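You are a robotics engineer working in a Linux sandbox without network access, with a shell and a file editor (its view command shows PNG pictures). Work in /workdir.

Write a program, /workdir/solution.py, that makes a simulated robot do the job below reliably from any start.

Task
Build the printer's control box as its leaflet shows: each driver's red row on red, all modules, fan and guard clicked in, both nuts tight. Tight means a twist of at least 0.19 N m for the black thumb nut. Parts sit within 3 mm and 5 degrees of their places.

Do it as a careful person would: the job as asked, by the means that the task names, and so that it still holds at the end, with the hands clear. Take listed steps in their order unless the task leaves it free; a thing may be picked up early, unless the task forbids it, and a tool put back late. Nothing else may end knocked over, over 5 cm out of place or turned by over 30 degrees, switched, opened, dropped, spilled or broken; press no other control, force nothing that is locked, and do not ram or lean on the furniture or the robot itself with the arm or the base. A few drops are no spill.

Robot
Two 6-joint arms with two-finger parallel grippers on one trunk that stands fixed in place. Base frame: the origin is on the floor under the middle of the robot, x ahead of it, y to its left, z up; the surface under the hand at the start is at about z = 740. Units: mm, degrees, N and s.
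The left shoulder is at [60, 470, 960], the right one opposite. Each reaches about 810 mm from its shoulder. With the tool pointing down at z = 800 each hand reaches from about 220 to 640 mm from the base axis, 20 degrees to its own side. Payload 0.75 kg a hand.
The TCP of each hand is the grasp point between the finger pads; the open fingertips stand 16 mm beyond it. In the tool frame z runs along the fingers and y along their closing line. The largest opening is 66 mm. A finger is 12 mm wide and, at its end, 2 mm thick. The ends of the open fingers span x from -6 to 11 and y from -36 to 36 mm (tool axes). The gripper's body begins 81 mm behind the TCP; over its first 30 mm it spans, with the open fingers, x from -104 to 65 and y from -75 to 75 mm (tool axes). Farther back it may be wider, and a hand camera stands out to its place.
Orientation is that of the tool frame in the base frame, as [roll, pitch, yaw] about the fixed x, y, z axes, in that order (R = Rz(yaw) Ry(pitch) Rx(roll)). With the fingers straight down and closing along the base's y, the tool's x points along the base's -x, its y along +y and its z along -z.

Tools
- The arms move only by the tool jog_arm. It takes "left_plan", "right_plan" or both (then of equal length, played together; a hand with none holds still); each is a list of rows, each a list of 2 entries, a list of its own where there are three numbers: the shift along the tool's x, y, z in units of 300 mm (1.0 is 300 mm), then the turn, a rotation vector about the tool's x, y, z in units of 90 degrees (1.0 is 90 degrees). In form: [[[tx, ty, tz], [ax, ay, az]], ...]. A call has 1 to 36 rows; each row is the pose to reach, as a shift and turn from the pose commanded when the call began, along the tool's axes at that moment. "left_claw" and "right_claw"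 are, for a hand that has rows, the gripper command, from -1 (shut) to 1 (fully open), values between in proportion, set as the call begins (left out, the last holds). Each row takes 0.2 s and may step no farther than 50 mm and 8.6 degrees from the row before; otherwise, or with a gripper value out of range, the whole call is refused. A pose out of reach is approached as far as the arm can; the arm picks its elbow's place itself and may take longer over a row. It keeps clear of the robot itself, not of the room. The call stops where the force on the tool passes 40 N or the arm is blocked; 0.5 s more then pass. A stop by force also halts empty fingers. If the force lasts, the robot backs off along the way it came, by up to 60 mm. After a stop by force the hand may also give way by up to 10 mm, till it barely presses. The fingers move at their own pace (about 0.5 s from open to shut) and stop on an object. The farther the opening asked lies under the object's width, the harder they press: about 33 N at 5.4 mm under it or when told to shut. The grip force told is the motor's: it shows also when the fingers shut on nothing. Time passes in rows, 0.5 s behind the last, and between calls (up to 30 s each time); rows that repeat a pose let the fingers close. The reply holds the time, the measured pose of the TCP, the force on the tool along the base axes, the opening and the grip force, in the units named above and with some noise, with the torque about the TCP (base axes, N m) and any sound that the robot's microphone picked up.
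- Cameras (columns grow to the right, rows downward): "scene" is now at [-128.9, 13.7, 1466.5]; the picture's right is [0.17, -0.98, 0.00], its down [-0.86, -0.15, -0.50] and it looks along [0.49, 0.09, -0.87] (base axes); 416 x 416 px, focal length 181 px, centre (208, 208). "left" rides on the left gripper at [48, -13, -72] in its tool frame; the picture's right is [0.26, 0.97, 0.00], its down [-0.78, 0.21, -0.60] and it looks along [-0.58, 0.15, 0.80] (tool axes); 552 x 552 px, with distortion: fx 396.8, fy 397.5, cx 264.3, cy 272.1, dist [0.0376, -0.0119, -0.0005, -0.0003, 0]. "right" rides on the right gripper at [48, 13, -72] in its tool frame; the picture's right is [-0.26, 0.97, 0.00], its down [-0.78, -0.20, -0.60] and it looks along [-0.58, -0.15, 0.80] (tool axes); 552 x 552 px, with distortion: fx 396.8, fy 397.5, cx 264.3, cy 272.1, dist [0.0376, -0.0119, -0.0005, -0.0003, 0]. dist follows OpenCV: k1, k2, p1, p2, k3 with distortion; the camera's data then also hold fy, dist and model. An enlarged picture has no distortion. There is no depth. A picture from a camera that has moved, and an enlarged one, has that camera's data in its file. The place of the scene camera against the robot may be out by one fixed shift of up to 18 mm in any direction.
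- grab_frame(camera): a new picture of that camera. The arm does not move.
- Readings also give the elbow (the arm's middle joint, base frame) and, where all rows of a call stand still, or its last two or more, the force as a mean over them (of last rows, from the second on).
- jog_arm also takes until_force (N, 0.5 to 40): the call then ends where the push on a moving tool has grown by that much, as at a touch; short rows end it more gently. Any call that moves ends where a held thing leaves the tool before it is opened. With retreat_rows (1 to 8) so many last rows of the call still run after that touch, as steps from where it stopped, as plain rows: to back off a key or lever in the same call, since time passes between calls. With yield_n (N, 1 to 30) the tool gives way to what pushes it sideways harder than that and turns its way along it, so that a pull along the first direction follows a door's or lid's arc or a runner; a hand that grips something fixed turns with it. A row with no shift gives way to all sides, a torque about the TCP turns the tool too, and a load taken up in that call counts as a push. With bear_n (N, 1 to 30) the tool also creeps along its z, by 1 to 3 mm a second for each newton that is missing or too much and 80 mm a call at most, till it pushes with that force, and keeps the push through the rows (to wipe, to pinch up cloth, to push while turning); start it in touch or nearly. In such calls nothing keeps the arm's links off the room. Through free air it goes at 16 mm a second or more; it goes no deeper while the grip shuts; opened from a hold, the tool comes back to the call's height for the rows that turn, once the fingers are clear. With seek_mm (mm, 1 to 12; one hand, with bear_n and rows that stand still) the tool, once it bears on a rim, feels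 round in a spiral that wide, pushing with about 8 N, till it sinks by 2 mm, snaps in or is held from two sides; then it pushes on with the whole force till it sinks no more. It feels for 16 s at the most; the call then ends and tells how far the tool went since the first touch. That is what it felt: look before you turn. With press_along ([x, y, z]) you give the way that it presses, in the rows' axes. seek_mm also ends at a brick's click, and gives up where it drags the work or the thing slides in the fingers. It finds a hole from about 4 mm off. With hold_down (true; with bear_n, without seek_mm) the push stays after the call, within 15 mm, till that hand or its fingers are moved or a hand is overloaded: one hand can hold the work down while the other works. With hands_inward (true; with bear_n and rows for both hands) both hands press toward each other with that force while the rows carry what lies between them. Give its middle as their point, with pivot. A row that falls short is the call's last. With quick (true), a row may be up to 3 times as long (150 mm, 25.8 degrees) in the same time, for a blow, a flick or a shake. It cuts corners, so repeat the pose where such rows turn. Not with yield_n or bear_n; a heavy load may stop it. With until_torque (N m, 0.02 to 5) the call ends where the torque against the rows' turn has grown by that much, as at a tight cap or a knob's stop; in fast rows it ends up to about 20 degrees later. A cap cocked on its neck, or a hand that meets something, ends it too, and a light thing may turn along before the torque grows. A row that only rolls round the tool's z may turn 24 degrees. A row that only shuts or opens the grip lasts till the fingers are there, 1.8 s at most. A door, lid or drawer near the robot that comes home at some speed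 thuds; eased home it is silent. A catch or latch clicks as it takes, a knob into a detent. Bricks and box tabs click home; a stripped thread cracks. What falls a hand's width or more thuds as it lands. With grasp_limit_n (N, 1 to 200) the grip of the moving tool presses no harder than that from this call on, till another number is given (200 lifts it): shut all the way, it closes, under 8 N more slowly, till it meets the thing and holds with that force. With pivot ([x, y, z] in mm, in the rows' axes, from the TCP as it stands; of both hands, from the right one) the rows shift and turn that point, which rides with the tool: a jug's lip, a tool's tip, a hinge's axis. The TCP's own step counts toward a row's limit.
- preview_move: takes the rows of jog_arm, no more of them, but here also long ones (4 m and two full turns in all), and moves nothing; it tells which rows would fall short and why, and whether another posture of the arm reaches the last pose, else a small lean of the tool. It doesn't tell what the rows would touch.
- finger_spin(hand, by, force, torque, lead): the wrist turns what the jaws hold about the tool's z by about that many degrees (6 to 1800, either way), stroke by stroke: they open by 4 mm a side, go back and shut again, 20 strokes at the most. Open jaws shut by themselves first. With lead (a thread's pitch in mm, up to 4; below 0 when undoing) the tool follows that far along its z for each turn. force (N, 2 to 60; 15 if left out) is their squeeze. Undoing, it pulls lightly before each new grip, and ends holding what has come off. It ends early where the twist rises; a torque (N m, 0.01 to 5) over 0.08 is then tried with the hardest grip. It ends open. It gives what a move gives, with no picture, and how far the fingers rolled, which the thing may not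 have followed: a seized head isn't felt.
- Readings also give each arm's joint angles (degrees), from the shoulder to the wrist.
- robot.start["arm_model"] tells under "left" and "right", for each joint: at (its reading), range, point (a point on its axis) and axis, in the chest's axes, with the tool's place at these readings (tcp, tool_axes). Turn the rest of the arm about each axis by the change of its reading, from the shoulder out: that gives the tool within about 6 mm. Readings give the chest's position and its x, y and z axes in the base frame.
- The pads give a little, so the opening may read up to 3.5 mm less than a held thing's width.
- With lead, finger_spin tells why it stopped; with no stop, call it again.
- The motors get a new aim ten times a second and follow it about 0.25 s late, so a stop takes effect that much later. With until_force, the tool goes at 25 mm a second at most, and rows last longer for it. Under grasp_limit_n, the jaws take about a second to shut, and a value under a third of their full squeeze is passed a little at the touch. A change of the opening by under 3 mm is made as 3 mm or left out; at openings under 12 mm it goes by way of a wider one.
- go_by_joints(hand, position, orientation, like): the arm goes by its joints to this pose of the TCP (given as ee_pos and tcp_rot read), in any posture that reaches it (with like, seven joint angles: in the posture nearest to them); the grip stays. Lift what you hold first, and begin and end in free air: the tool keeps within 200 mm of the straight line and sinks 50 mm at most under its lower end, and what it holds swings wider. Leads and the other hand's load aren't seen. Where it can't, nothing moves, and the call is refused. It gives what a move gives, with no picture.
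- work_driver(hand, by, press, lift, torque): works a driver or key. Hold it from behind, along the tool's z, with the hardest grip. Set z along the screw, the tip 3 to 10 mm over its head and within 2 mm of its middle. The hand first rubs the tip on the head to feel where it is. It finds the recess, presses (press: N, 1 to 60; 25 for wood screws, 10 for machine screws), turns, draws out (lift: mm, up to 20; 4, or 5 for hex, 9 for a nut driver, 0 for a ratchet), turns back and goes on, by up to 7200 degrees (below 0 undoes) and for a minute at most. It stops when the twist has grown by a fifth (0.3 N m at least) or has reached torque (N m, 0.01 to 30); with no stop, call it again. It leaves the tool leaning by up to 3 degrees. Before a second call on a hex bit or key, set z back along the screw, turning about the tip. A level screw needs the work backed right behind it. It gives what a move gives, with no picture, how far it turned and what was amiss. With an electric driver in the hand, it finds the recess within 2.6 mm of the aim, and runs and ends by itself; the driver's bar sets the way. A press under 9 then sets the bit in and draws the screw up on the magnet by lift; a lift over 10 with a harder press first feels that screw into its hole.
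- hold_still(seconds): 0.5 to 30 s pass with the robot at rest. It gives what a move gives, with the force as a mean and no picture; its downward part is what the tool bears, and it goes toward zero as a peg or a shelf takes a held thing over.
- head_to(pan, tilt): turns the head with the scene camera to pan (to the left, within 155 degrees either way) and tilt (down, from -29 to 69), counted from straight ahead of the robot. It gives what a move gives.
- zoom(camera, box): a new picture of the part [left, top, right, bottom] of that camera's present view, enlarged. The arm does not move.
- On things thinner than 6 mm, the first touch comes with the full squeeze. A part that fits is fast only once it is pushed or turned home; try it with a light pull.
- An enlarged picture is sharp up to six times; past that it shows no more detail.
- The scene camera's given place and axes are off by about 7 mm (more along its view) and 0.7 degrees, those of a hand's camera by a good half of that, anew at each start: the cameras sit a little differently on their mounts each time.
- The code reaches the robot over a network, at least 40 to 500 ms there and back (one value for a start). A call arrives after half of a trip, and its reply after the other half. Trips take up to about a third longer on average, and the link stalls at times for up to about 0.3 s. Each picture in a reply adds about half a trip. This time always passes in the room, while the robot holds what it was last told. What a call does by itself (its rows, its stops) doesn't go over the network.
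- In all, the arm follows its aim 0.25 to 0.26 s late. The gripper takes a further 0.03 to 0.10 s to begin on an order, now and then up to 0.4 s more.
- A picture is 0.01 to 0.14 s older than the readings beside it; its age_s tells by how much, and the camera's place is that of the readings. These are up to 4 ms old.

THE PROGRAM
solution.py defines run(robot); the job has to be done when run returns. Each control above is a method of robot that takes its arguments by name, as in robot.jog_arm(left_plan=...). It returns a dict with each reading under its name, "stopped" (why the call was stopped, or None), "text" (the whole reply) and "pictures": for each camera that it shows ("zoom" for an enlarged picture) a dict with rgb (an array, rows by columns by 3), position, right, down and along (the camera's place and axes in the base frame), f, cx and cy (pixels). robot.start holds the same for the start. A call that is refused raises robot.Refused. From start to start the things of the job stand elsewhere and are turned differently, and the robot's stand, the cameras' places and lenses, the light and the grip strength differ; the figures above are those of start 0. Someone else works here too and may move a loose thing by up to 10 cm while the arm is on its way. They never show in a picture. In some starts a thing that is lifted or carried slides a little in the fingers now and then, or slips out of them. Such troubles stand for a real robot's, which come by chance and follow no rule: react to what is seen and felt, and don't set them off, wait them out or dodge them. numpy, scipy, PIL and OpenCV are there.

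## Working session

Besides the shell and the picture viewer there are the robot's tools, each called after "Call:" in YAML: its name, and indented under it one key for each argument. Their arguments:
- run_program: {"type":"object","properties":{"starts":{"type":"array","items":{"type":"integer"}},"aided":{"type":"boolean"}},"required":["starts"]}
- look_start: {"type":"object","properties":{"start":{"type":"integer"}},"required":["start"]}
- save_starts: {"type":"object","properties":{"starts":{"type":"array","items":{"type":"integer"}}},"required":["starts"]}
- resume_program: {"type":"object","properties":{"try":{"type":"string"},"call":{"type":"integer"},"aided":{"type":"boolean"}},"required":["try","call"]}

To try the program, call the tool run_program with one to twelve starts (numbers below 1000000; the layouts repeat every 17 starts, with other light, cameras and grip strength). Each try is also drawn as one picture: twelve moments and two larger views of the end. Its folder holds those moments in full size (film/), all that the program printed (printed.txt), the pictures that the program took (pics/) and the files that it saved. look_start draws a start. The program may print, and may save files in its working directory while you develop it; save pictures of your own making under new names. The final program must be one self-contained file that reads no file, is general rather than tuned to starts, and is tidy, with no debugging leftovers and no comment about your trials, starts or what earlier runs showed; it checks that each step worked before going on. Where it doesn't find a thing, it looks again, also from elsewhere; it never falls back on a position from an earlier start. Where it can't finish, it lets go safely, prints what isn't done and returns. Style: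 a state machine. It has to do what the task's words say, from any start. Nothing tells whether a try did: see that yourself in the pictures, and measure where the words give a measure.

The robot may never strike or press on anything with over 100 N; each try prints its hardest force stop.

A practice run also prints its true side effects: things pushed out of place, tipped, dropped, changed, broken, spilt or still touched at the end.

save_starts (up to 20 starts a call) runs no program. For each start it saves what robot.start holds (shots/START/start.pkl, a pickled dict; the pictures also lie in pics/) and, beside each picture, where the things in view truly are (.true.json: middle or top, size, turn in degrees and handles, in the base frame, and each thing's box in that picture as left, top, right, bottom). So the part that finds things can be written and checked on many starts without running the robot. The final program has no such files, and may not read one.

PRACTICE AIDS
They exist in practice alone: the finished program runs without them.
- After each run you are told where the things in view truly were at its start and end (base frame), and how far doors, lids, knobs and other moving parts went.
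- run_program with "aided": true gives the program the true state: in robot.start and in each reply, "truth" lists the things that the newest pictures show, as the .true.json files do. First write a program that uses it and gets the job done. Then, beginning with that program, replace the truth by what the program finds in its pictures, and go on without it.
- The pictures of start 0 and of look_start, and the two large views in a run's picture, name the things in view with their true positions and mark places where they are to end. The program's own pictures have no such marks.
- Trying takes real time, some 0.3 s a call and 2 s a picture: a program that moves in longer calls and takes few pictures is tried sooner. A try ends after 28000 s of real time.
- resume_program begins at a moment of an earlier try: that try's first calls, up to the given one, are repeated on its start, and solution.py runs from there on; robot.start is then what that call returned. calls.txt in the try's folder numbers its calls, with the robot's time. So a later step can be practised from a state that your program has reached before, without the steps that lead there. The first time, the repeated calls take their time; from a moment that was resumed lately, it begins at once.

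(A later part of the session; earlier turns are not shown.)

```bash
cd /workdir && cat src/a_geom.py src/b_shape.py src/c_models.py
```

```text
"""Builds the printer's control box, step by step as its leaflet shows.

Every part has a small 3-D model.  The head camera finds the parts roughly, the
hand cameras fit the models' edges to measure them against the fingers, and the
arms close the remaining gap by looking and moving in turn.  Lengths are in mm
and angles in degrees.  A pose is a 4 x 4 matrix.  A part's own x runs to the
right and its y away from the builder, as in the leaflet.
"""
import collections
import copy
import itertools
import re

import cv2
import numpy as np
from scipy.optimize import least_squares
from scipy.spatial.transform import Rotation

TABLE = 740.0
UP = np.array([0.0, 0.0, 1.0])


# ---------------------------------------------------------------- geometry

def pose(position=(0, 0, 0), turn=None):
    T = np.eye(4)
    T[:3, 3] = position
    if turn is not None:
        T[:3, :3] = turn
    return T


def shift(x=0.0, y=0.0, z=0.0):
    return pose((x, y, z))


def rot(vector):
    return Rotation.from_rotvec(np.asarray(vector, float), degrees=True).as_matrix()


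def rotvec(R):
    return Rotation.from_matrix(R[:3, :3]).as_rotvec(degrees=True)


def spin(angle):
    return pose(turn=rot((0, 0, angle)))


def flat(x, y, z, yaw):
    return pose((x, y, z), rot((0, 0, yaw)))


def inv(T):
    return pose(-T[:3, :3].T @ T[:3, 3], T[:3, :3].T)


def apply(T, points):
    return np.asarray(points, float) @ T[:3, :3].T + T[:3, 3]


def yaw_of(T):
    return np.degrees(np.arctan2(T[1, 0] - T[0, 1], T[0, 0] + T[1, 1]))


def tilt_of(T):
    return np.degrees(np.arccos(np.clip(T[2, 2], -1, 1)))


def wrap(angle, period=360.0):
    return (angle + period / 2) % period - period / 2


def unit(v):
    v = np.asarray(v, float)
    return v / np.maximum(np.linalg.norm(v, axis=-1, keepdims=True), 1e-9)


def norm(v):
    return float(np.linalg.norm(v))


def nudged(T, step):
    """T shifted by step[:3] and turned about its origin by step[3:], in the outer axes."""
    return pose(T[:3, 3] + step[:3], rot(step[3:]) @ T[:3, :3])


def between(A, B):
    """The step for which nudged(A, step) is B."""
    return np.r_[B[:3, 3] - A[:3, 3], rotvec(B[:3, :3] @ A[:3, :3].T)]


# ---------------------------------------------------------------- solids

class Shape:
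    """A rigid thing made of coloured boxes and upright cylinders.  A rough solid's edges hold only from that far away."""

    def __init__(self):
        self.solids = []

    def box(self, x, y, width, depth, bottom, top, colour, rough=0):
        self.solids.append((x, y, (bottom + top) / 2, width / 2, depth / 2, (top - bottom) / 2, 0, rough, *colour))
        return self

    def disc(self, x, y, diameter, bottom, top, colour, rough=0):
        self.solids.append((x, y, (bottom + top) / 2, diameter / 2, diameter / 2, (top - bottom) / 2, 1, rough, *colour))
        return self

    def frame(self, x, y, width, depth, wall, bottom, top, colour):
        for side in (-1, 1):
            self.box(x + side * (width - wall) / 2, y, wall, depth, bottom, top, colour)
            self.box(x, y + side * (depth - wall) / 2, width - 2 * wall, wall, bottom, top, colour)
        return self

    def add(self, other, offset=(0, 0, 0)):
        self.solids += [(*np.add(s[:3], offset), *s[3:]) for s in other.solids]
        return self

    def corners(self):
        """The eight corners of the box round each solid."""
        S = np.array(self.solids)
        return S[:, None, :3] + S[:, None, 3:6] * (2 * np.indices((2, 2, 2)).reshape(3, -1).T - 1)

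    def distance(self, points):
        """How far each point lies from the nearest solid."""
        S = np.array(self.solids, 'f4')
        offset = np.abs(points.astype('f4')[:, None] - S[:, :3])
        outside = np.maximum(offset - S[:, 3:6], 0) ** 2
        radial = np.maximum(np.hypot(offset[..., 0], offset[..., 1]) - S[:, 3], 0) ** 2
        return np.sqrt((np.where(S[:, 6] > 0, radial, outside[..., 0] + outside[..., 1]) + outside[..., 2]).min(1))

    def cast(self, origin, rays):
        """Nearest hit of each ray: its distance in ray lengths, and the colour seen there."""
        S = np.array(self.solids)
        depth = np.full(len(rays), np.inf)
        colour = np.zeros((len(rays), 3))
        rays = np.where(np.abs(rays) < 1e-9, 1e-9, rays)
        length = np.linalg.norm(rays, axis=1)
        to_middle = S[:, :3] - origin
        reach = np.sqrt(np.maximum((to_middle ** 2).sum(1) - (S[:, 3:6] ** 2).sum(1), 0))
        inside = reach == 0
        along = to_middle.astype('f4') @ (rays / length[:, None]).T.astype('f4')
        k, n = np.nonzero((along > reach[:, None] - 0.01) | inside[:, None])
        o, d, half = -to_middle[k], rays[n], S[k, 3:6]
        near = (-np.sign(d) * half - o) / d
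        far = (np.sign(d) * half - o) / d
        round_ = np.nonzero(S[k, 6])[0]
        if len(round_):
            a = (d[round_, :2] ** 2).sum(1)
            b = (d[round_, :2] * o[round_, :2]).sum(1)
            root = b * b - a * ((o[round_, :2] ** 2).sum(1) - half[round_, 0] ** 2)
            gap = np.where(root > 0, np.sqrt(np.abs(root)), -1e9)
            near[round_, 0] = near[round_, 1] = (-b - gap) / a
            far[round_, 0] = far[round_, 1] = (-b + gap) / a
        enter = np.maximum(np.maximum(near[:, 0], near[:, 1]), near[:, 2])
        leave = np.minimum(np.minimum(far[:, 0], far[:, 1]), far[:, 2])
        hit = np.nonzero((enter < leave) & (enter > 0))[0]
        hit = hit[np.argsort(-enter[hit], kind='stable')]
        shade = np.where(near[hit, 2] >= enter[hit], 1.0, np.where(near[hit, 0] >= enter[hit], 0.62, 0.58))
        depth[n[hit]] = enter[hit]
        colour[n[hit]] = S[k[hit], 8:] * shade[:, None]
        return depth, colour

    def edge_points(self, origin, spacing):
        """Points on the edges that face origin, with their directions; spacing is an angle in radians."""
        S = np.array(self.solids)
        S = S[S[:, 7] < norm(origin)]
        starts, ends = [], []
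        B = S[S[:, 6] == 0]
        for axis in range(3):
            i, j = (axis + 1) % 3, (axis + 2) % 3
            for si in (-1, 1):
                for sj in (-1, 1):
                    corner = np.zeros(3)
                    corner[[axis, i, j]] = -1, si, sj
                    a = B[:, :3] + B[:, 3:6] * corner
                    facing = (si * (origin[i] - a[:, i]) > 0) | (sj * (origin[j] - a[:, j]) > 0)
                    if i == 2 or j == 2:
                        facing &= (B[:, 5] > 0.05) | (corner[2] > 0)
                    corner[axis] = 1
                    starts.append(a[facing])
                    ends.append((B[:, :3] + B[:, 3:6] * corner)[facing])
        points, ways = [], []
        for x, y, z, radius, _, height in S[S[:, 6] == 1, :6]:
            toward = origin[:2] - (x, y)
            count = int(np.clip(6.3 * radius / (spacing * norm(origin - (x, y, z))), 8, 120))
            angle = np.arange(count) * 2 * np.pi / count
            ring = np.c_[np.cos(angle), np.sin(angle), np.zeros(count)]
            for level in (z + height, z - height)[:1 + (height > 0.05)]:
                points.append((x, y, level) + radius * ring)
                ways.append(np.cross(UP, ring))
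            if norm(toward) > 1.05 * radius:
                for side in (-1, 1):
                    a = np.arctan2(toward[1], toward[0]) + side * np.arccos(radius / norm(toward))
                    rim = np.array([[x + radius * np.cos(a), y + radius * np.sin(a), z]])
                    starts.append(rim - height * UP)
                    ends.append(rim + height * UP)
        a, b = np.vstack(starts), np.vstack(ends)
        seen = np.linalg.norm(unit(a - origin) - unit(b - origin), axis=1)
        count = np.minimum((seen / spacing + 0.35).astype(int), 150)
        index = np.repeat(np.arange(len(a)), count)
        share = (np.arange(len(index)) - np.repeat(np.cumsum(count) - count, count) + 0.5) / count[index]
        points.append(a[index] + (b - a)[index] * share[:, None])
        ways.append(unit(b - a)[index])
        return np.vstack(points), np.vstack(ways)


# ---------------------------------------------------------------- the parts

WOOD, GREY, WHITE, STEEL = (160, 125, 88), (165, 160, 152), (220, 216, 208), (175, 178, 188)
RED, GREEN, BLUE, YELLOW = (200, 40, 42), (65, 160, 75), (35, 75, 165), (220, 170, 25)
ORANGE, PURPLE, TEAL, GOLD = (222, 115, 42), (105, 62, 160), (45, 125, 120), (205, 145, 35)
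BLACK, HOLE, BRASS, LACQUER = (45, 45, 48), (30, 25, 20), (215, 175, 70), (65, 125, 90)

STUD_X, STUD_TOP = 80.0, 70.0
PLATE_TOP, BOARD_TOP, BOARD_THICKNESS, REST_TOP = 6.0, 19.6, 1.6, 14.0
HOOD_FOOT, HOOD_ROOF, COLLAR_TOP = 7.5, 55.7, 64.0
HOLDER_TOP, STRIP_TOP = 8.0, 6.0
SLEEVE_LENGTH, NUT_HEIGHT, FAN_HEIGHT, GUARD_HEIGHT = 40.0, 14.0, 20.0, 9.6


def plate_shape():
    shape = Shape().box(0, 0, 204, 148, 0, PLATE_TOP, STEEL)
    for x in (-STUD_X, STUD_X):
        for y, width in ((-53, 6.8), (0, 12), (53, 6.8)):
            shape.disc(x, y, width, PLATE_TOP, BOARD_TOP - BOARD_THICKNESS, BRASS)
        shape.disc(x, 0, 5.6, BOARD_TOP - BOARD_THICKNESS, STUD_TOP - 1, (100, 98, 95))
        shape.disc(x, 0, 4.1, STUD_TOP - 1, STUD_TOP, WHITE)
    return shape


def hood_shape():
    shape = Shape().box(0, 0, 200, 144, 0, HOOD_ROOF, ORANGE).frame(0, 0, 45.4, 45.4, 2.3, HOOD_ROOF, COLLAR_TOP, ORANGE)
    for x, width in ((-STUD_X, 7.3), (0, 31.7), (STUD_X, 7.3)):
        shape.disc(x, 0, width, HOOD_ROOF, HOOD_ROOF + 0.02, HOLE)
    for k in range(-5, 6):
        shape.box(14 * k, -72, 2.7, 0.04, 17, 41, (60, 35, 15))
    return shape


def driver_shape():
    shape = Shape().box(0, 0, 17.5, 22.4, 2.47, 4.09, WHITE).box(0, 0, 11.96, 14.8, 4.09, 6.8, BLUE)
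    for side, colour in ((-1, RED), (1, BLACK)):
        shape.box(6.4 * side, 0, 4.3, 22.35, 0, 2.47, colour).box(7.46 * side, 0, 2.58, 22.1, 4.09, 4.29, colour)
    for x in (-5.4, -1.8, 1.8, 5.4):
        shape.box(x, 0, 1.17, 14.8, 6.8, 15.85, BLUE)
    return shape


def sink_shape():
    shape = Shape().box(0, 0, 21.96, 21.9, 0, 3, GOLD)
    for x in np.linspace(-10.39, 10.39, 7):
        shape.box(x, 0, 1.18, 21.9, 3, 14, GOLD)
    return shape


def terminal_shape():
    shape = Shape().box(0, 0, 20.74, 12.83, 0, 14.36, GREEN)
    for x in (-7.5, -2.5, 2.5, 7.5):
        shape.disc(x, 0.2, 3.58, 14.36, 14.38, STEEL).box(x, -6.415, 3.05, 0.04, 5.1, 9.17, HOLE)
    return shape


def fuse_shape(colour):
    return Shape().box(0, 0, 18.7, 4.65, 0, 10.93, colour).box(0, 0, 19.3, 5.9, 10.93, 12.43, colour)


def guard_shape():
    top, gap = GUARD_HEIGHT, (90, 75, 60)
    shape = Shape().box(0, 0, 45, 45, 0, top, WHITE).box(0, 0, 37, 37, top, top + 0.01, gap)
    for k, width in enumerate((34.5, 23.4, 12.3)):
        shape.disc(0, 0, width, top, top + 0.02 + 0.02 * k, WHITE).disc(0, 0, width - 4.4, top, top + 0.03 + 0.02 * k, gap)
    return shape.box(0, 0, 37, 2.2, top, top + 0.09, WHITE).box(0, 0, 2.2, 37, top, top + 0.09, WHITE)


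def fan_shape():
    top = FAN_HEIGHT
    return Shape().box(0, 0, 40, 40, 0, top, (50, 50, 54)).disc(0, 0, 37.5, top, top + 0.02, (20, 20, 20)).disc(0, 0, 16, top, top + 0.04, WHITE)


def sleeve_shape():
    return Shape().disc(0, 0, 13.5, 0, SLEEVE_LENGTH, TEAL).disc(0, 0, 6.7, SLEEVE_LENGTH, SLEEVE_LENGTH + 0.02, (15, 40, 38))


def nut_shape():
    top = NUT_HEIGHT
    return Shape().disc(0, 0, 25, 0, top, BLACK, rough=400).disc(0, 0, 9.67, top, top + 0.02, (170, 125, 45)).disc(0, 0, 6.57, top, top + 0.04, HOLE)


class Module:
    """A plug-in module.  Its origin lies where its body meets the socket's rim."""

    def __init__(self, name, shape, slot, place, socket, colour, rest, floor, width):
        self.name, self.shape, self.socket, self.colour = name, shape, socket, colour
        self.in_holder = np.array([(slot % 4 - 1.5) * 40, (1 - slot // 4) * 46, rest])
        self.on_board = np.array([*place, socket[2]])
        self.floor, self.width = floor, width


DRIVER = driver_shape()
RADIO = Shape().box(0, 0, 24.46, 15.47, 0, 10.7, PURPLE).box(0, 0, 15.36, 11.7, 10.7, 10.72, WHITE)
MODULES = [Module(f'driver {k + 1}', DRIVER, slot, (29 * (k - 2), 42.1), (4.5, 22.6, 7.8), RED, 16.6, 6.2, 14.8)
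           for k, slot in enumerate((0, 1, 2, 3, 7))] + [
    Module('heater relay', Shape().box(0, 0, 18.62, 15.06, 0, 14.2, ORANGE), 6, (42, 0), (19.3, 15.35, 6.9), ORANGE, 15.57, 2, 15.1),
    Module('heat sink', sink_shape(), 5, (0, 0), (21.3, 21.3, 4.85), BLACK, 12.96, 2, 21.9),
    Module('radio module', RADIO, 4, (-42, 0), (23.3, 11.3, 6.85), PURPLE, 15.33, 1, 15.5),
    Module('yellow fuse', fuse_shape(YELLOW), 11, (61, -41.95), (19.9, 6.75, 8.85), YELLOW, 16.98, 2, 5.5),
    Module('red fuse', fuse_shape(RED), 10, (30, -41.95), (19.9, 6.75, 8.85), RED, 16.98, 2, 5.5),
    Module('left terminal block', terminal_shape(), 8, (-62, -41.95), (22.95, 13.3, 7.85), GREEN, 15.82, 2, 12.8),
    Module('right terminal block', terminal_shape(), 9, (-30, -41.95), (22.95, 13.3, 7.85), GREEN, 15.82, 2, 12.8)]
CAPACITOR = (1, -41.95)


def board_shape():
    """The main board; its origin lies in the middle of its upper face."""
    shape = Shape().box(0, 0, 180, 124, -BOARD_THICKNESS, 0, LACQUER)
    shape.disc(*CAPACITOR, 15.9, 0, 22.1, BLACK).disc(*CAPACITOR, 12.1, 22.1, 22.12, WHITE)
    for x in (-79.2, 79.2):
        shape.disc(x, 0, 12, 0, 0.02, (215, 200, 130)).disc(x, 0, 6.6, 0, 0.04, HOLE)
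    for module in MODULES:
        (x, y, top), (width, depth, _) = module.on_board, module.socket
        if module.shape is DRIVER:
            shape.frame(x - 6.4, y, width, depth, 1.45, 0, top, RED).frame(x + 6.4, y, width, depth, 1.45, 0, top, BLACK)
        else:
            shape.frame(x, y, width, depth, 2.3, 0, top, module.colour)
    return shape


def holder_shape():
    shape = Shape().box(0, 0, 166.7, 131.2, 0, HOLDER_TOP, GREY)
    for module in MODULES:
        x, y, top = module.in_holder
        for offset in (-6.4, 6.4) if module.shape is DRIVER else (0,):
            shape.box(x + offset, y, module.socket[0] + 0.7, module.socket[1] + 0.7, HOLDER_TOP, top, GREY)
    return shape


def strip_shape():
    return Shape().box(0, 0, 92.7, 33, 0, STRIP_TOP, GREY)


def stand_shape():
    """The front of the platform that the robot stands on."""
    return Shape().box(-40, 0, 400, 1300, 0, 95, BLACK, rough=np.inf)


def rest_shape():
    """Room for the rest on which the main board waits."""
    return Shape().box(0, 0, 150, 110, 0, REST_TOP, WOOD, rough=np.inf)
```

```bash
cd /workdir && cat src/d_vision.py src/e_fingers.py
```

```text
# ---------------------------------------------------------------- fitting models to pictures

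TONES = np.array([[0.33, 0.33, 0.33], [0.7, -0.7, 0.0], [-0.35, -0.35, 0.7]], 'f4').T


class Picture:
    """A picture without distortion, from a camera at the pose `at`."""

    def __init__(self, data, at):
        self.f, self.centre, self.at = data['f'], np.array([data['cx'], data['cy']]) - 0.5, at
        self.rgb = data['rgb']
        self.size = self.rgb.shape[0]
        self.tones = self.rgb.astype('f4') @ TONES
        self.clear = np.ones(self.rgb.shape[:2], np.uint8)
        self.reliefs = {}

    def within(self, frame):
        """The same picture for poses that are given in this frame."""
        other = copy.copy(self)
        other.at = inv(frame) @ self.at
        return other

    def project(self, T, points):
        X = apply(inv(self.at) @ T, points)
        return X[:, :2] / np.maximum(X[:, 2:], 1.0) * self.f + self.centre

    def rays(self, pixels):
        return np.c_[(pixels - self.centre) / self.f, np.ones(len(pixels))] @ self.at[:3, :3].T

    def shows(self, pixels, margin=3):
        inside = ((pixels > margin) & (pixels < self.size - 1 - margin)).all(1)
        cell = np.clip(pixels, 0, self.size - 1).astype(int)
        return inside & (self.clear[cell[:, 1], cell[:, 0]] > 0)

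    def trace(self, things, pixels):
        """Depth, colour and index of the thing (a shape with its pose) that each pixel should show."""
        rays = self.rays(pixels)
        depth, colour = np.full(len(rays), np.inf), np.tile(np.array(WOOD, float), (len(rays), 1))
        index = np.full(len(rays), -1)
        for k, (shape, T) in enumerate(things):
            d, c = shape.cast(apply(inv(T), self.at[:3, 3]), rays @ T[:3, :3])
            nearer = d < depth
            depth[nearer], colour[nearer], index[nearer] = d[nearer], c[nearer], k
        return depth, colour, index

    def motion(self, T, points):
        """How the points' pixels move with a step of T (see nudged): an N x 2 x 6 array."""
        arm = points @ T[:3, :3].T
        X = (arm + T[:3, 3] - self.at[:3, 3]) @ self.at[:3, :3]
        lens = np.zeros((len(X), 2, 3))
        lens[:, 0, 0] = lens[:, 1, 1] = 1
        lens[:, :, 2] = -X[:, :2] / X[:, 2:]
        lens = lens @ self.at[:3, :3].T * (self.f / X[:, 2])[:, None, None]
        return np.concatenate([lens, np.cross(arm[:, None], lens) * np.pi / 180], axis=2)

    def outline(self, shape, T):
        """The box (left, top, right, bottom) that holds the shape's image."""
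        pixels = self.project(T, shape.corners().reshape(-1, 3))
        return np.r_[pixels.min(0), pixels.max(0)]

    def hide(self, T, points, margin):
        """Leave out the convex patch that the points span, and margin pixels round it."""
        hull = cv2.convexHull(np.clip(self.project(T, points), -20000, 20000).astype(np.int32))
        cv2.fillConvexPoly(self.clear, hull, 0)
        cv2.polylines(self.clear, [hull], True, 0, 2 * int(margin) + 1)
        self.reliefs = {}

    def relief(self, factor, width):
        if (factor, width) not in self.reliefs:
            size = self.size // factor
            crop = slice(0, size * factor)
            tones = cv2.resize(self.tones[crop, crop], (size, size), interpolation=cv2.INTER_AREA)
            clear = cv2.resize(self.clear[crop, crop] * 255, (size, size), interpolation=cv2.INTER_AREA) > 250
            self.reliefs[factor, width] = relief(tones, clear, width)
        return self.reliefs[factor, width]


def relief(tones, clear, width):
    """Local contrast, levelled so that no bright spot outweighs the rest."""
    weight = clear.astype('f4')[..., None]
    tones = tones * weight

    def mean(sigma):
        return cv2.GaussianBlur(tones, (0, 0), sigma) / (cv2.GaussianBlur(weight, (0, 0), sigma)[..., None] + 1e-3)

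    detail = (mean(0.8) - mean(width)) * weight
    return detail / np.sqrt((detail ** 2).sum(2, keepdims=True) + 12.0 ** 2)


def sketch(pic, things, factor, width, beyond=0):
    """The relief that the first thing should give in the shrunk picture, with its corner and 3-D points."""
    shape, T = things[0]
    size = pic.size // factor
    box = (pic.outline(shape, T) / factor + (-6, -6, 7, 7)).astype(int)
    left, top, right, bottom = np.clip(box, -beyond, size + beyond)
    if right - left < 14 or bottom - top < 14:
        return None
    rows, columns = np.mgrid[top:bottom, left:right]
    pixels = (np.c_[columns.ravel(), rows.ravel()] + 0.5) * factor - 0.5
    depth, colour, index = pic.trace(things, pixels)
    own = (index == 0).reshape(rows.shape)
    if own.sum() < 30:
        return None
    points = apply(inv(T), pic.at[:3, 3] + pic.rays(pixels) * np.where(index == 0, depth, 0)[:, None])
    near = cv2.dilate(own.astype(np.uint8), np.ones((9, 9), np.uint8))
    tones = colour.astype('f4').reshape(*rows.shape, 3) @ TONES
    return relief(tones, np.ones_like(own), width) * near[..., None], np.array([left, top]), points.reshape(*rows.shape, 3), own


def solve_points(pic, T, points, pixels, prior, noise):
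    """The pose near the prior (pose, spreads) that lays the points on the pixels."""
    for scale in (6, 3, 1.5, 1, 1):
        miss = pixels - pic.project(T, points)
        weight = 1 / (1 + (miss ** 2).sum(1) / (scale * noise) ** 2) / noise ** 2
        J = pic.motion(T, points)
        stiffness = np.diag(1 / np.asarray(prior[1], float) ** 2)
        T = nudged(T, np.linalg.solve(np.einsum('nki,n,nkj->ij', J, weight, J) + stiffness,
                                      np.einsum('nki,n,nk->i', J, weight, miss) + stiffness @ between(T, prior[0])))
    return T


def slide_match(pic, things, spread, reach, turns=(0,), sizes=(1,), detail=100):
    """Slide the first thing's sketch over the picture, by up to reach pixels.  Gives its pose and the likeness."""
    shape, T = things[0]
    box = pic.outline(shape, T)
    factor = int(np.clip(round(max(box[2:] - box[:2]) / detail), 1, 4))
    steps = int(min(reach, pic.size) / factor) + 1
    drawn = sketch(pic, things, factor, 4.0, min(steps, 40))
    if drawn is None:
        return T, 0.0
    pattern, corner, points, own = drawn
    seen = pic.relief(factor, 4.0)
    pad = steps + 41
    seen = cv2.copyMakeBorder(seen, pad, pad, pad, pad, cv2.BORDER_CONSTANT)
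    height, width = own.shape
    left, top = corner + pad - steps
    window = seen[top:top + height + 2 * steps, left:left + width + 2 * steps]
    best = (-1.0, None)
    for turn in turns:
        for size in sizes:
            warp = cv2.getRotationMatrix2D((width / 2, height / 2), turn, size)
            warped = cv2.warpAffine(pattern, warp, (width, height))
            _, score, _, where = cv2.minMaxLoc(cv2.matchTemplate(window, warped, cv2.TM_CCORR))
            score /= np.sqrt((warped ** 2).sum() * (pattern ** 2).sum()) + 1e-6
            if score > best[0]:
                warp[:, 2] += corner + where - steps
                best = (score, warp)
    rows, columns = np.nonzero(own)
    some = np.linspace(0, len(rows) - 1, 40).astype(int)
    pixels = (np.c_[columns[some], rows[some], np.ones(40)] @ best[1].T + 0.5) * factor - 0.5
    chosen = points[rows[some], columns[some]]
    start = nudged(T, np.r_[np.diff(pic.rays(np.array([pic.project(T, chosen).mean(0), pixels.mean(0)])), axis=0)[0]
                            * (inv(pic.at) @ T)[2, 3], 0, 0, 0])
    return solve_points(pic, start, chosen, pixels, (T, spread), 4.0 * factor), best[0]


def patch_match(pic, things, prior, factor, steps=5):
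    """Refine the first thing's pose by sliding small patches of its sketch."""
    T = things[0][1]
    drawn = sketch(pic, things, factor, 3.0)
    if drawn is None:
        return T
    pattern, corner, points, own = drawn
    seen = cv2.copyMakeBorder(pic.relief(factor, 3.0), steps, steps, steps, steps, cv2.BORDER_CONSTANT)
    half = 10
    marks, pixels = [], []
    strength = cv2.cornerMinEigenVal(np.abs(pattern).sum(2) + pattern[..., 0] + pattern[..., 1], 9) * own
    for _ in range(60):
        _, peak, _, (column, row) = cv2.minMaxLoc(strength)
        if peak < 1e-3:
            break
        cv2.circle(strength, (column, row), 8, 0, -1)
        top, left = max(row - half, 0), max(column - half, 0)
        patch = pattern[top:row + half + 1, left:column + half + 1]
        y, x = top + corner[1], left + corner[0]
        window = seen[y:y + patch.shape[0] + 2 * steps, x:x + patch.shape[1] + 2 * steps]
        _, score, _, where = cv2.minMaxLoc(cv2.matchTemplate(window, patch, cv2.TM_CCORR_NORMED))
        if score > 0.45:
            marks.append(points[row, column])
            pixels.append((corner + (column, row) + where - steps + 0.5) * factor - 0.5)
    if len(marks) < 4:
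        return T
    return solve_points(pic, T, np.array(marks), np.array(pixels), prior, 0.8 * factor)


def visible_edges(pic, things, spacing):
    """The first thing's visible edge points, their normals in the picture, and the change of tone across them."""
    shape, T = things[0]
    points, ways = shape.edge_points(apply(inv(T), pic.at[:3, 3]), spacing / pic.f)
    pixels = pic.project(T, points)
    keep = np.nonzero(pic.shows(pixels))[0]
    depth = pic.trace(things, pixels[keep])[0]
    keep = keep[depth > apply(inv(pic.at) @ T, points[keep])[:, 2] - 0.15]
    across = unit(pic.project(T, points[keep] + 0.1 * ways[keep]) - pixels[keep])[:, ::-1] * (1, -1)
    colour = pic.trace(things, np.vstack([pixels[keep] + 1.2 * across, pixels[keep] - 1.2 * across]))[1]
    change = (colour[:len(keep)] - colour[len(keep):]) @ TONES
    marked = np.linalg.norm(change, axis=1) > 12
    return points[keep[marked]], across[marked], unit(change[marked]), keep[marked]


def edge_profiles(pic, pixels, across, change, reach):
    """Along each normal, the peaks of the expected change of tone: their offsets and strengths (0 to 1)."""
    offsets = np.arange(-reach - 1.0, reach + 1.01, 0.5)
    line = pixels[:, None] + offsets[:, None] * across[:, None]
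    tones = 0
    for side in (-1.5, 0, 1.5):
        where = (line + side * across[:, None, ::-1] * (1, -1)).astype('f4')
        tones = tones + cv2.remap(pic.tones, where, None, cv2.INTER_CUBIC, borderMode=cv2.BORDER_REPLICATE) / 3
    slope = (tones[:, 3:] - tones[:, :-3]) / 1.5
    rise = np.einsum('nkc,nc->nk', slope, change)
    size = np.linalg.norm(slope, axis=2) + 1e-6
    value = np.maximum(rise, 0) * np.sqrt(np.clip(rise / size, 0, 1))
    before, here, after = value[:, :-2], value[:, 1:-1], value[:, 2:]
    peak = (here > before) & (here >= after)
    where = offsets[1:-4] + 0.75 + 0.25 * (after - before) / np.maximum(2 * here - before - after, 1e-6) * peak
    return where, peak * here ** 2 / (here ** 2 + 5.0 ** 2)


def nearest_peaks(where, strength, expected, width):
    pick = np.argmax(strength * np.exp(-0.5 * ((where - expected[:, None]) / width) ** 2), axis=1)
    rows = np.arange(len(pick))
    miss = where[rows, pick] - expected
    return miss, strength[rows, pick] / (1 + (miss / width) ** 2) ** 2


def edge_fit(pics, things, prior, reaches=(6, 3)):
    """Fit the first thing's edges.  Gives its pose, the share of edges found and the pose's stiffness."""
    shape, T = things[0]
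    base = np.diag(1 / np.asarray(prior[1], float) ** 2)
    stiffness, share = base, 0.0
    for reach in reaches:
        rows = []
        for pic in pics:
            box = np.clip(pic.outline(shape, T), 0, pic.size)
            spacing = np.clip(max(box[2:] - box[:2]) / 50, 3, 8)
            points, across, change, _ = visible_edges(pic, [(shape, T)] + list(things[1:]), spacing)
            if len(points):
                rows.append((np.einsum('nk,nki->ni', across, pic.motion(T, points)),
                             *edge_profiles(pic, pic.project(T, points), across, change, reach)))
        if sum(len(row[0]) for row in rows) < 12:
            return T, 0.0, base
        J, where, strength = (np.vstack(part) for part in zip(*rows))
        step, trust = np.zeros(6), min(1.0, 150 / len(J))
        for width in np.geomspace(0.6 * reach, 0.8, 6):
            miss, weight = nearest_peaks(where, strength, J @ step, width)
            stiffness = J.T @ (J * weight[:, None]) * trust + base
            step += np.linalg.solve(stiffness, J.T @ (weight * miss) * trust + base @ (between(T, prior[0]) - step))
        miss, weight = nearest_peaks(where, strength, J @ step, 1.5)
        T, share = nudged(T, step), weight.mean()
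    return T, share, stiffness


def locate(pic, things, doubt, spread):
    """Fit the first thing, which may lie doubt mm from its given pose.  Gives its pose and the share of edges found."""
    shape, T = things[0]
    prior, others = (T, spread), list(things[1:])
    reach = doubt * pic.f / norm(T[:3, 3] - pic.at[:3, 3])
    if reach > 14:
        turn = min(2 * spread[5], 9)
        T, _ = slide_match(pic, things, spread, reach, (-turn, -turn / 2, 0, turn / 2, turn), (0.94, 1, 1.06))
    if reach > 5:
        box = np.clip(pic.outline(shape, T), 0, pic.size)
        factor = int(np.clip(max(box[2:] - box[:2]) / 130, 1, 3))
        for factor in (factor, max(factor - 1, 1 + (factor > 1))):
            T = patch_match(pic, [(shape, T)] + others, prior, factor)
    return edge_fit([pic], [(shape, T)] + others, prior)[:2]


# ---------------------------------------------------------------- the fingers as their own camera sees them

MOUNTS = {'left': pose((48.2, -12.7, -73.9), rot((-31.16, -23.98, 72.44))),
          'right': pose((48.2, 13.3, -73.9), rot((-25.69, -33.37, 100.8)))}
TIP_X, TIP_Z = 2.1, 16.0
# Corners of a finger in the tool frame, with y counted outward from its pad.
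TIP_FRONT, TIP_BACK, TIP_OUTER = (7.03, -0.06, 16), (-2.85, 0, 16.4), (7.03, 2.44, 16)
SHANK_OUTER, SHANK_BACK = (15.17, 19.65, -24), (-17.21, 3.95, -24)
BLADE = np.array([TIP_FRONT, TIP_BACK, TIP_OUTER, (-2.85, 2.5, 16.4), (17, 4.5, -33), (17, 23.5, -33), (-28, 6.5, -54), (-28, 25, -54)])
KNUCKLE = np.array([(x, y, z) for x, z in ((17, -33), (29, -41), (35, -52), (34, -61), (-28, -54)) for y in (4.5 - (z + 33) / 12, 28)])


def finger(points, side, gap):
    return np.asarray(points, float) * (1, side, 1) + (0, side * gap / 2, 0)


def hide_fingers(pic, tool, gap):
    for side in (-1, 1):
        for piece in (BLADE, KNUCKLE):
            pic.hide(tool, finger(piece, side, gap), 2 + pic.f / 300)


def lattice(low, high, spacing):
    return np.stack(np.meshgrid(*(np.linspace(a, b, int((b - a) / spacing) + 2) for a, b in zip(low, high))), 3).reshape(-1, 3)


def hand_points(mount, gap):
    """Points all over the fingers, the camera and the gripper's body, in the tool frame."""
    share = np.r_[np.linspace(0, 0.5, 8), 0.65, 0.8, 1][:, None, None]
    blade = (BLADE[:4] + share * (BLADE[[4, 6, 5, 7]] - BLADE[:4])).reshape(-1, 3)
    fingers = [finger(np.vstack([blade, KNUCKLE]), side, gap) for side in (-1, 1)]
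    return np.vstack(fingers + [apply(mount, lattice((-22, -22, -20), (22, 22, 0), 14)), lattice((-104, -75, -111), (65, 75, -81), 31)])


def finger_edges(gap):
    """Points on the fingers' outlines, the outlines' directions, and the way into the finger."""
    points, ways, inward = [], [], []
    for side in (-1, 1):
        for a, b, count, way_in in ((TIP_FRONT, TIP_BACK, 8, (0, 1, -1)), (TIP_BACK, SHANK_BACK, 16, (1, 1, 0)),
                                    (TIP_OUTER, SHANK_OUTER, 16, (-1, -1, 0))):
            a, b = finger([a, b], side, gap)
            points += list(a + (b - a) * np.linspace(0.1, 0.9, count)[:, None])
            ways += [unit(b - a)] * count
            inward += [np.multiply(way_in, (1, side, 1))] * count
    return np.array(points), np.array(ways), np.array(inward)


def fit_mount(shots, nominal):
    """The camera's pose on the tool, from (picture data, opening) pairs; and the share of edges found."""
    pics = [(Picture(data, nominal), gap) for data, gap in shots]
    base = np.diag(1 / np.array([4, 4, 4, 0.4, 0.4, 0.4]) ** 2)
    brighter = unit((1, 0.1, -0.15))
    to_camera = nominal[:3, 3]
    frame = start = pose(to_camera)
    for reach in (40, 24, 12, 5, 3):
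        rows = []
        for pic, gap in pics:
            points, ways, inward = finger_edges(gap)
            points = points - to_camera
            pixels = pic.project(frame, points)
            across = unit(pic.project(frame, points + 0.1 * ways) - pixels)[:, ::-1] * (1, -1)
            across *= -np.sign(((pic.project(frame, points + 0.1 * inward) - pixels) * across).sum(1))[:, None]
            where, strength = edge_profiles(pic, pixels, across, np.tile(brighter, (len(pixels), 1)), reach)
            inner = cv2.remap(pic.tones[..., 0], (pixels[:, None] + (where[..., None] - 3) * across[:, None]).astype('f4'), None, cv2.INTER_LINEAR)
            rows.append((np.einsum('nk,nki->ni', across, pic.motion(frame, points)), where,
                         strength * pic.shows(pixels)[:, None] / (1 + (inner / 70) ** 4)))
        J, where, strength = (np.vstack(part) for part in zip(*rows))
        step = np.zeros(6)
        for width in np.geomspace(0.7 * reach, 1.0, 10):
            miss, weight = nearest_peaks(where, strength, J @ step, width)
            step += np.linalg.solve(J.T @ (J * weight[:, None]) + base, J.T @ (weight * miss) + base @ (between(frame, start) - step))
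        frame = nudged(frame, step)
    return start @ inv(frame) @ nominal, nearest_peaks(where, strength, J @ step, 1.5)[1].mean()
```

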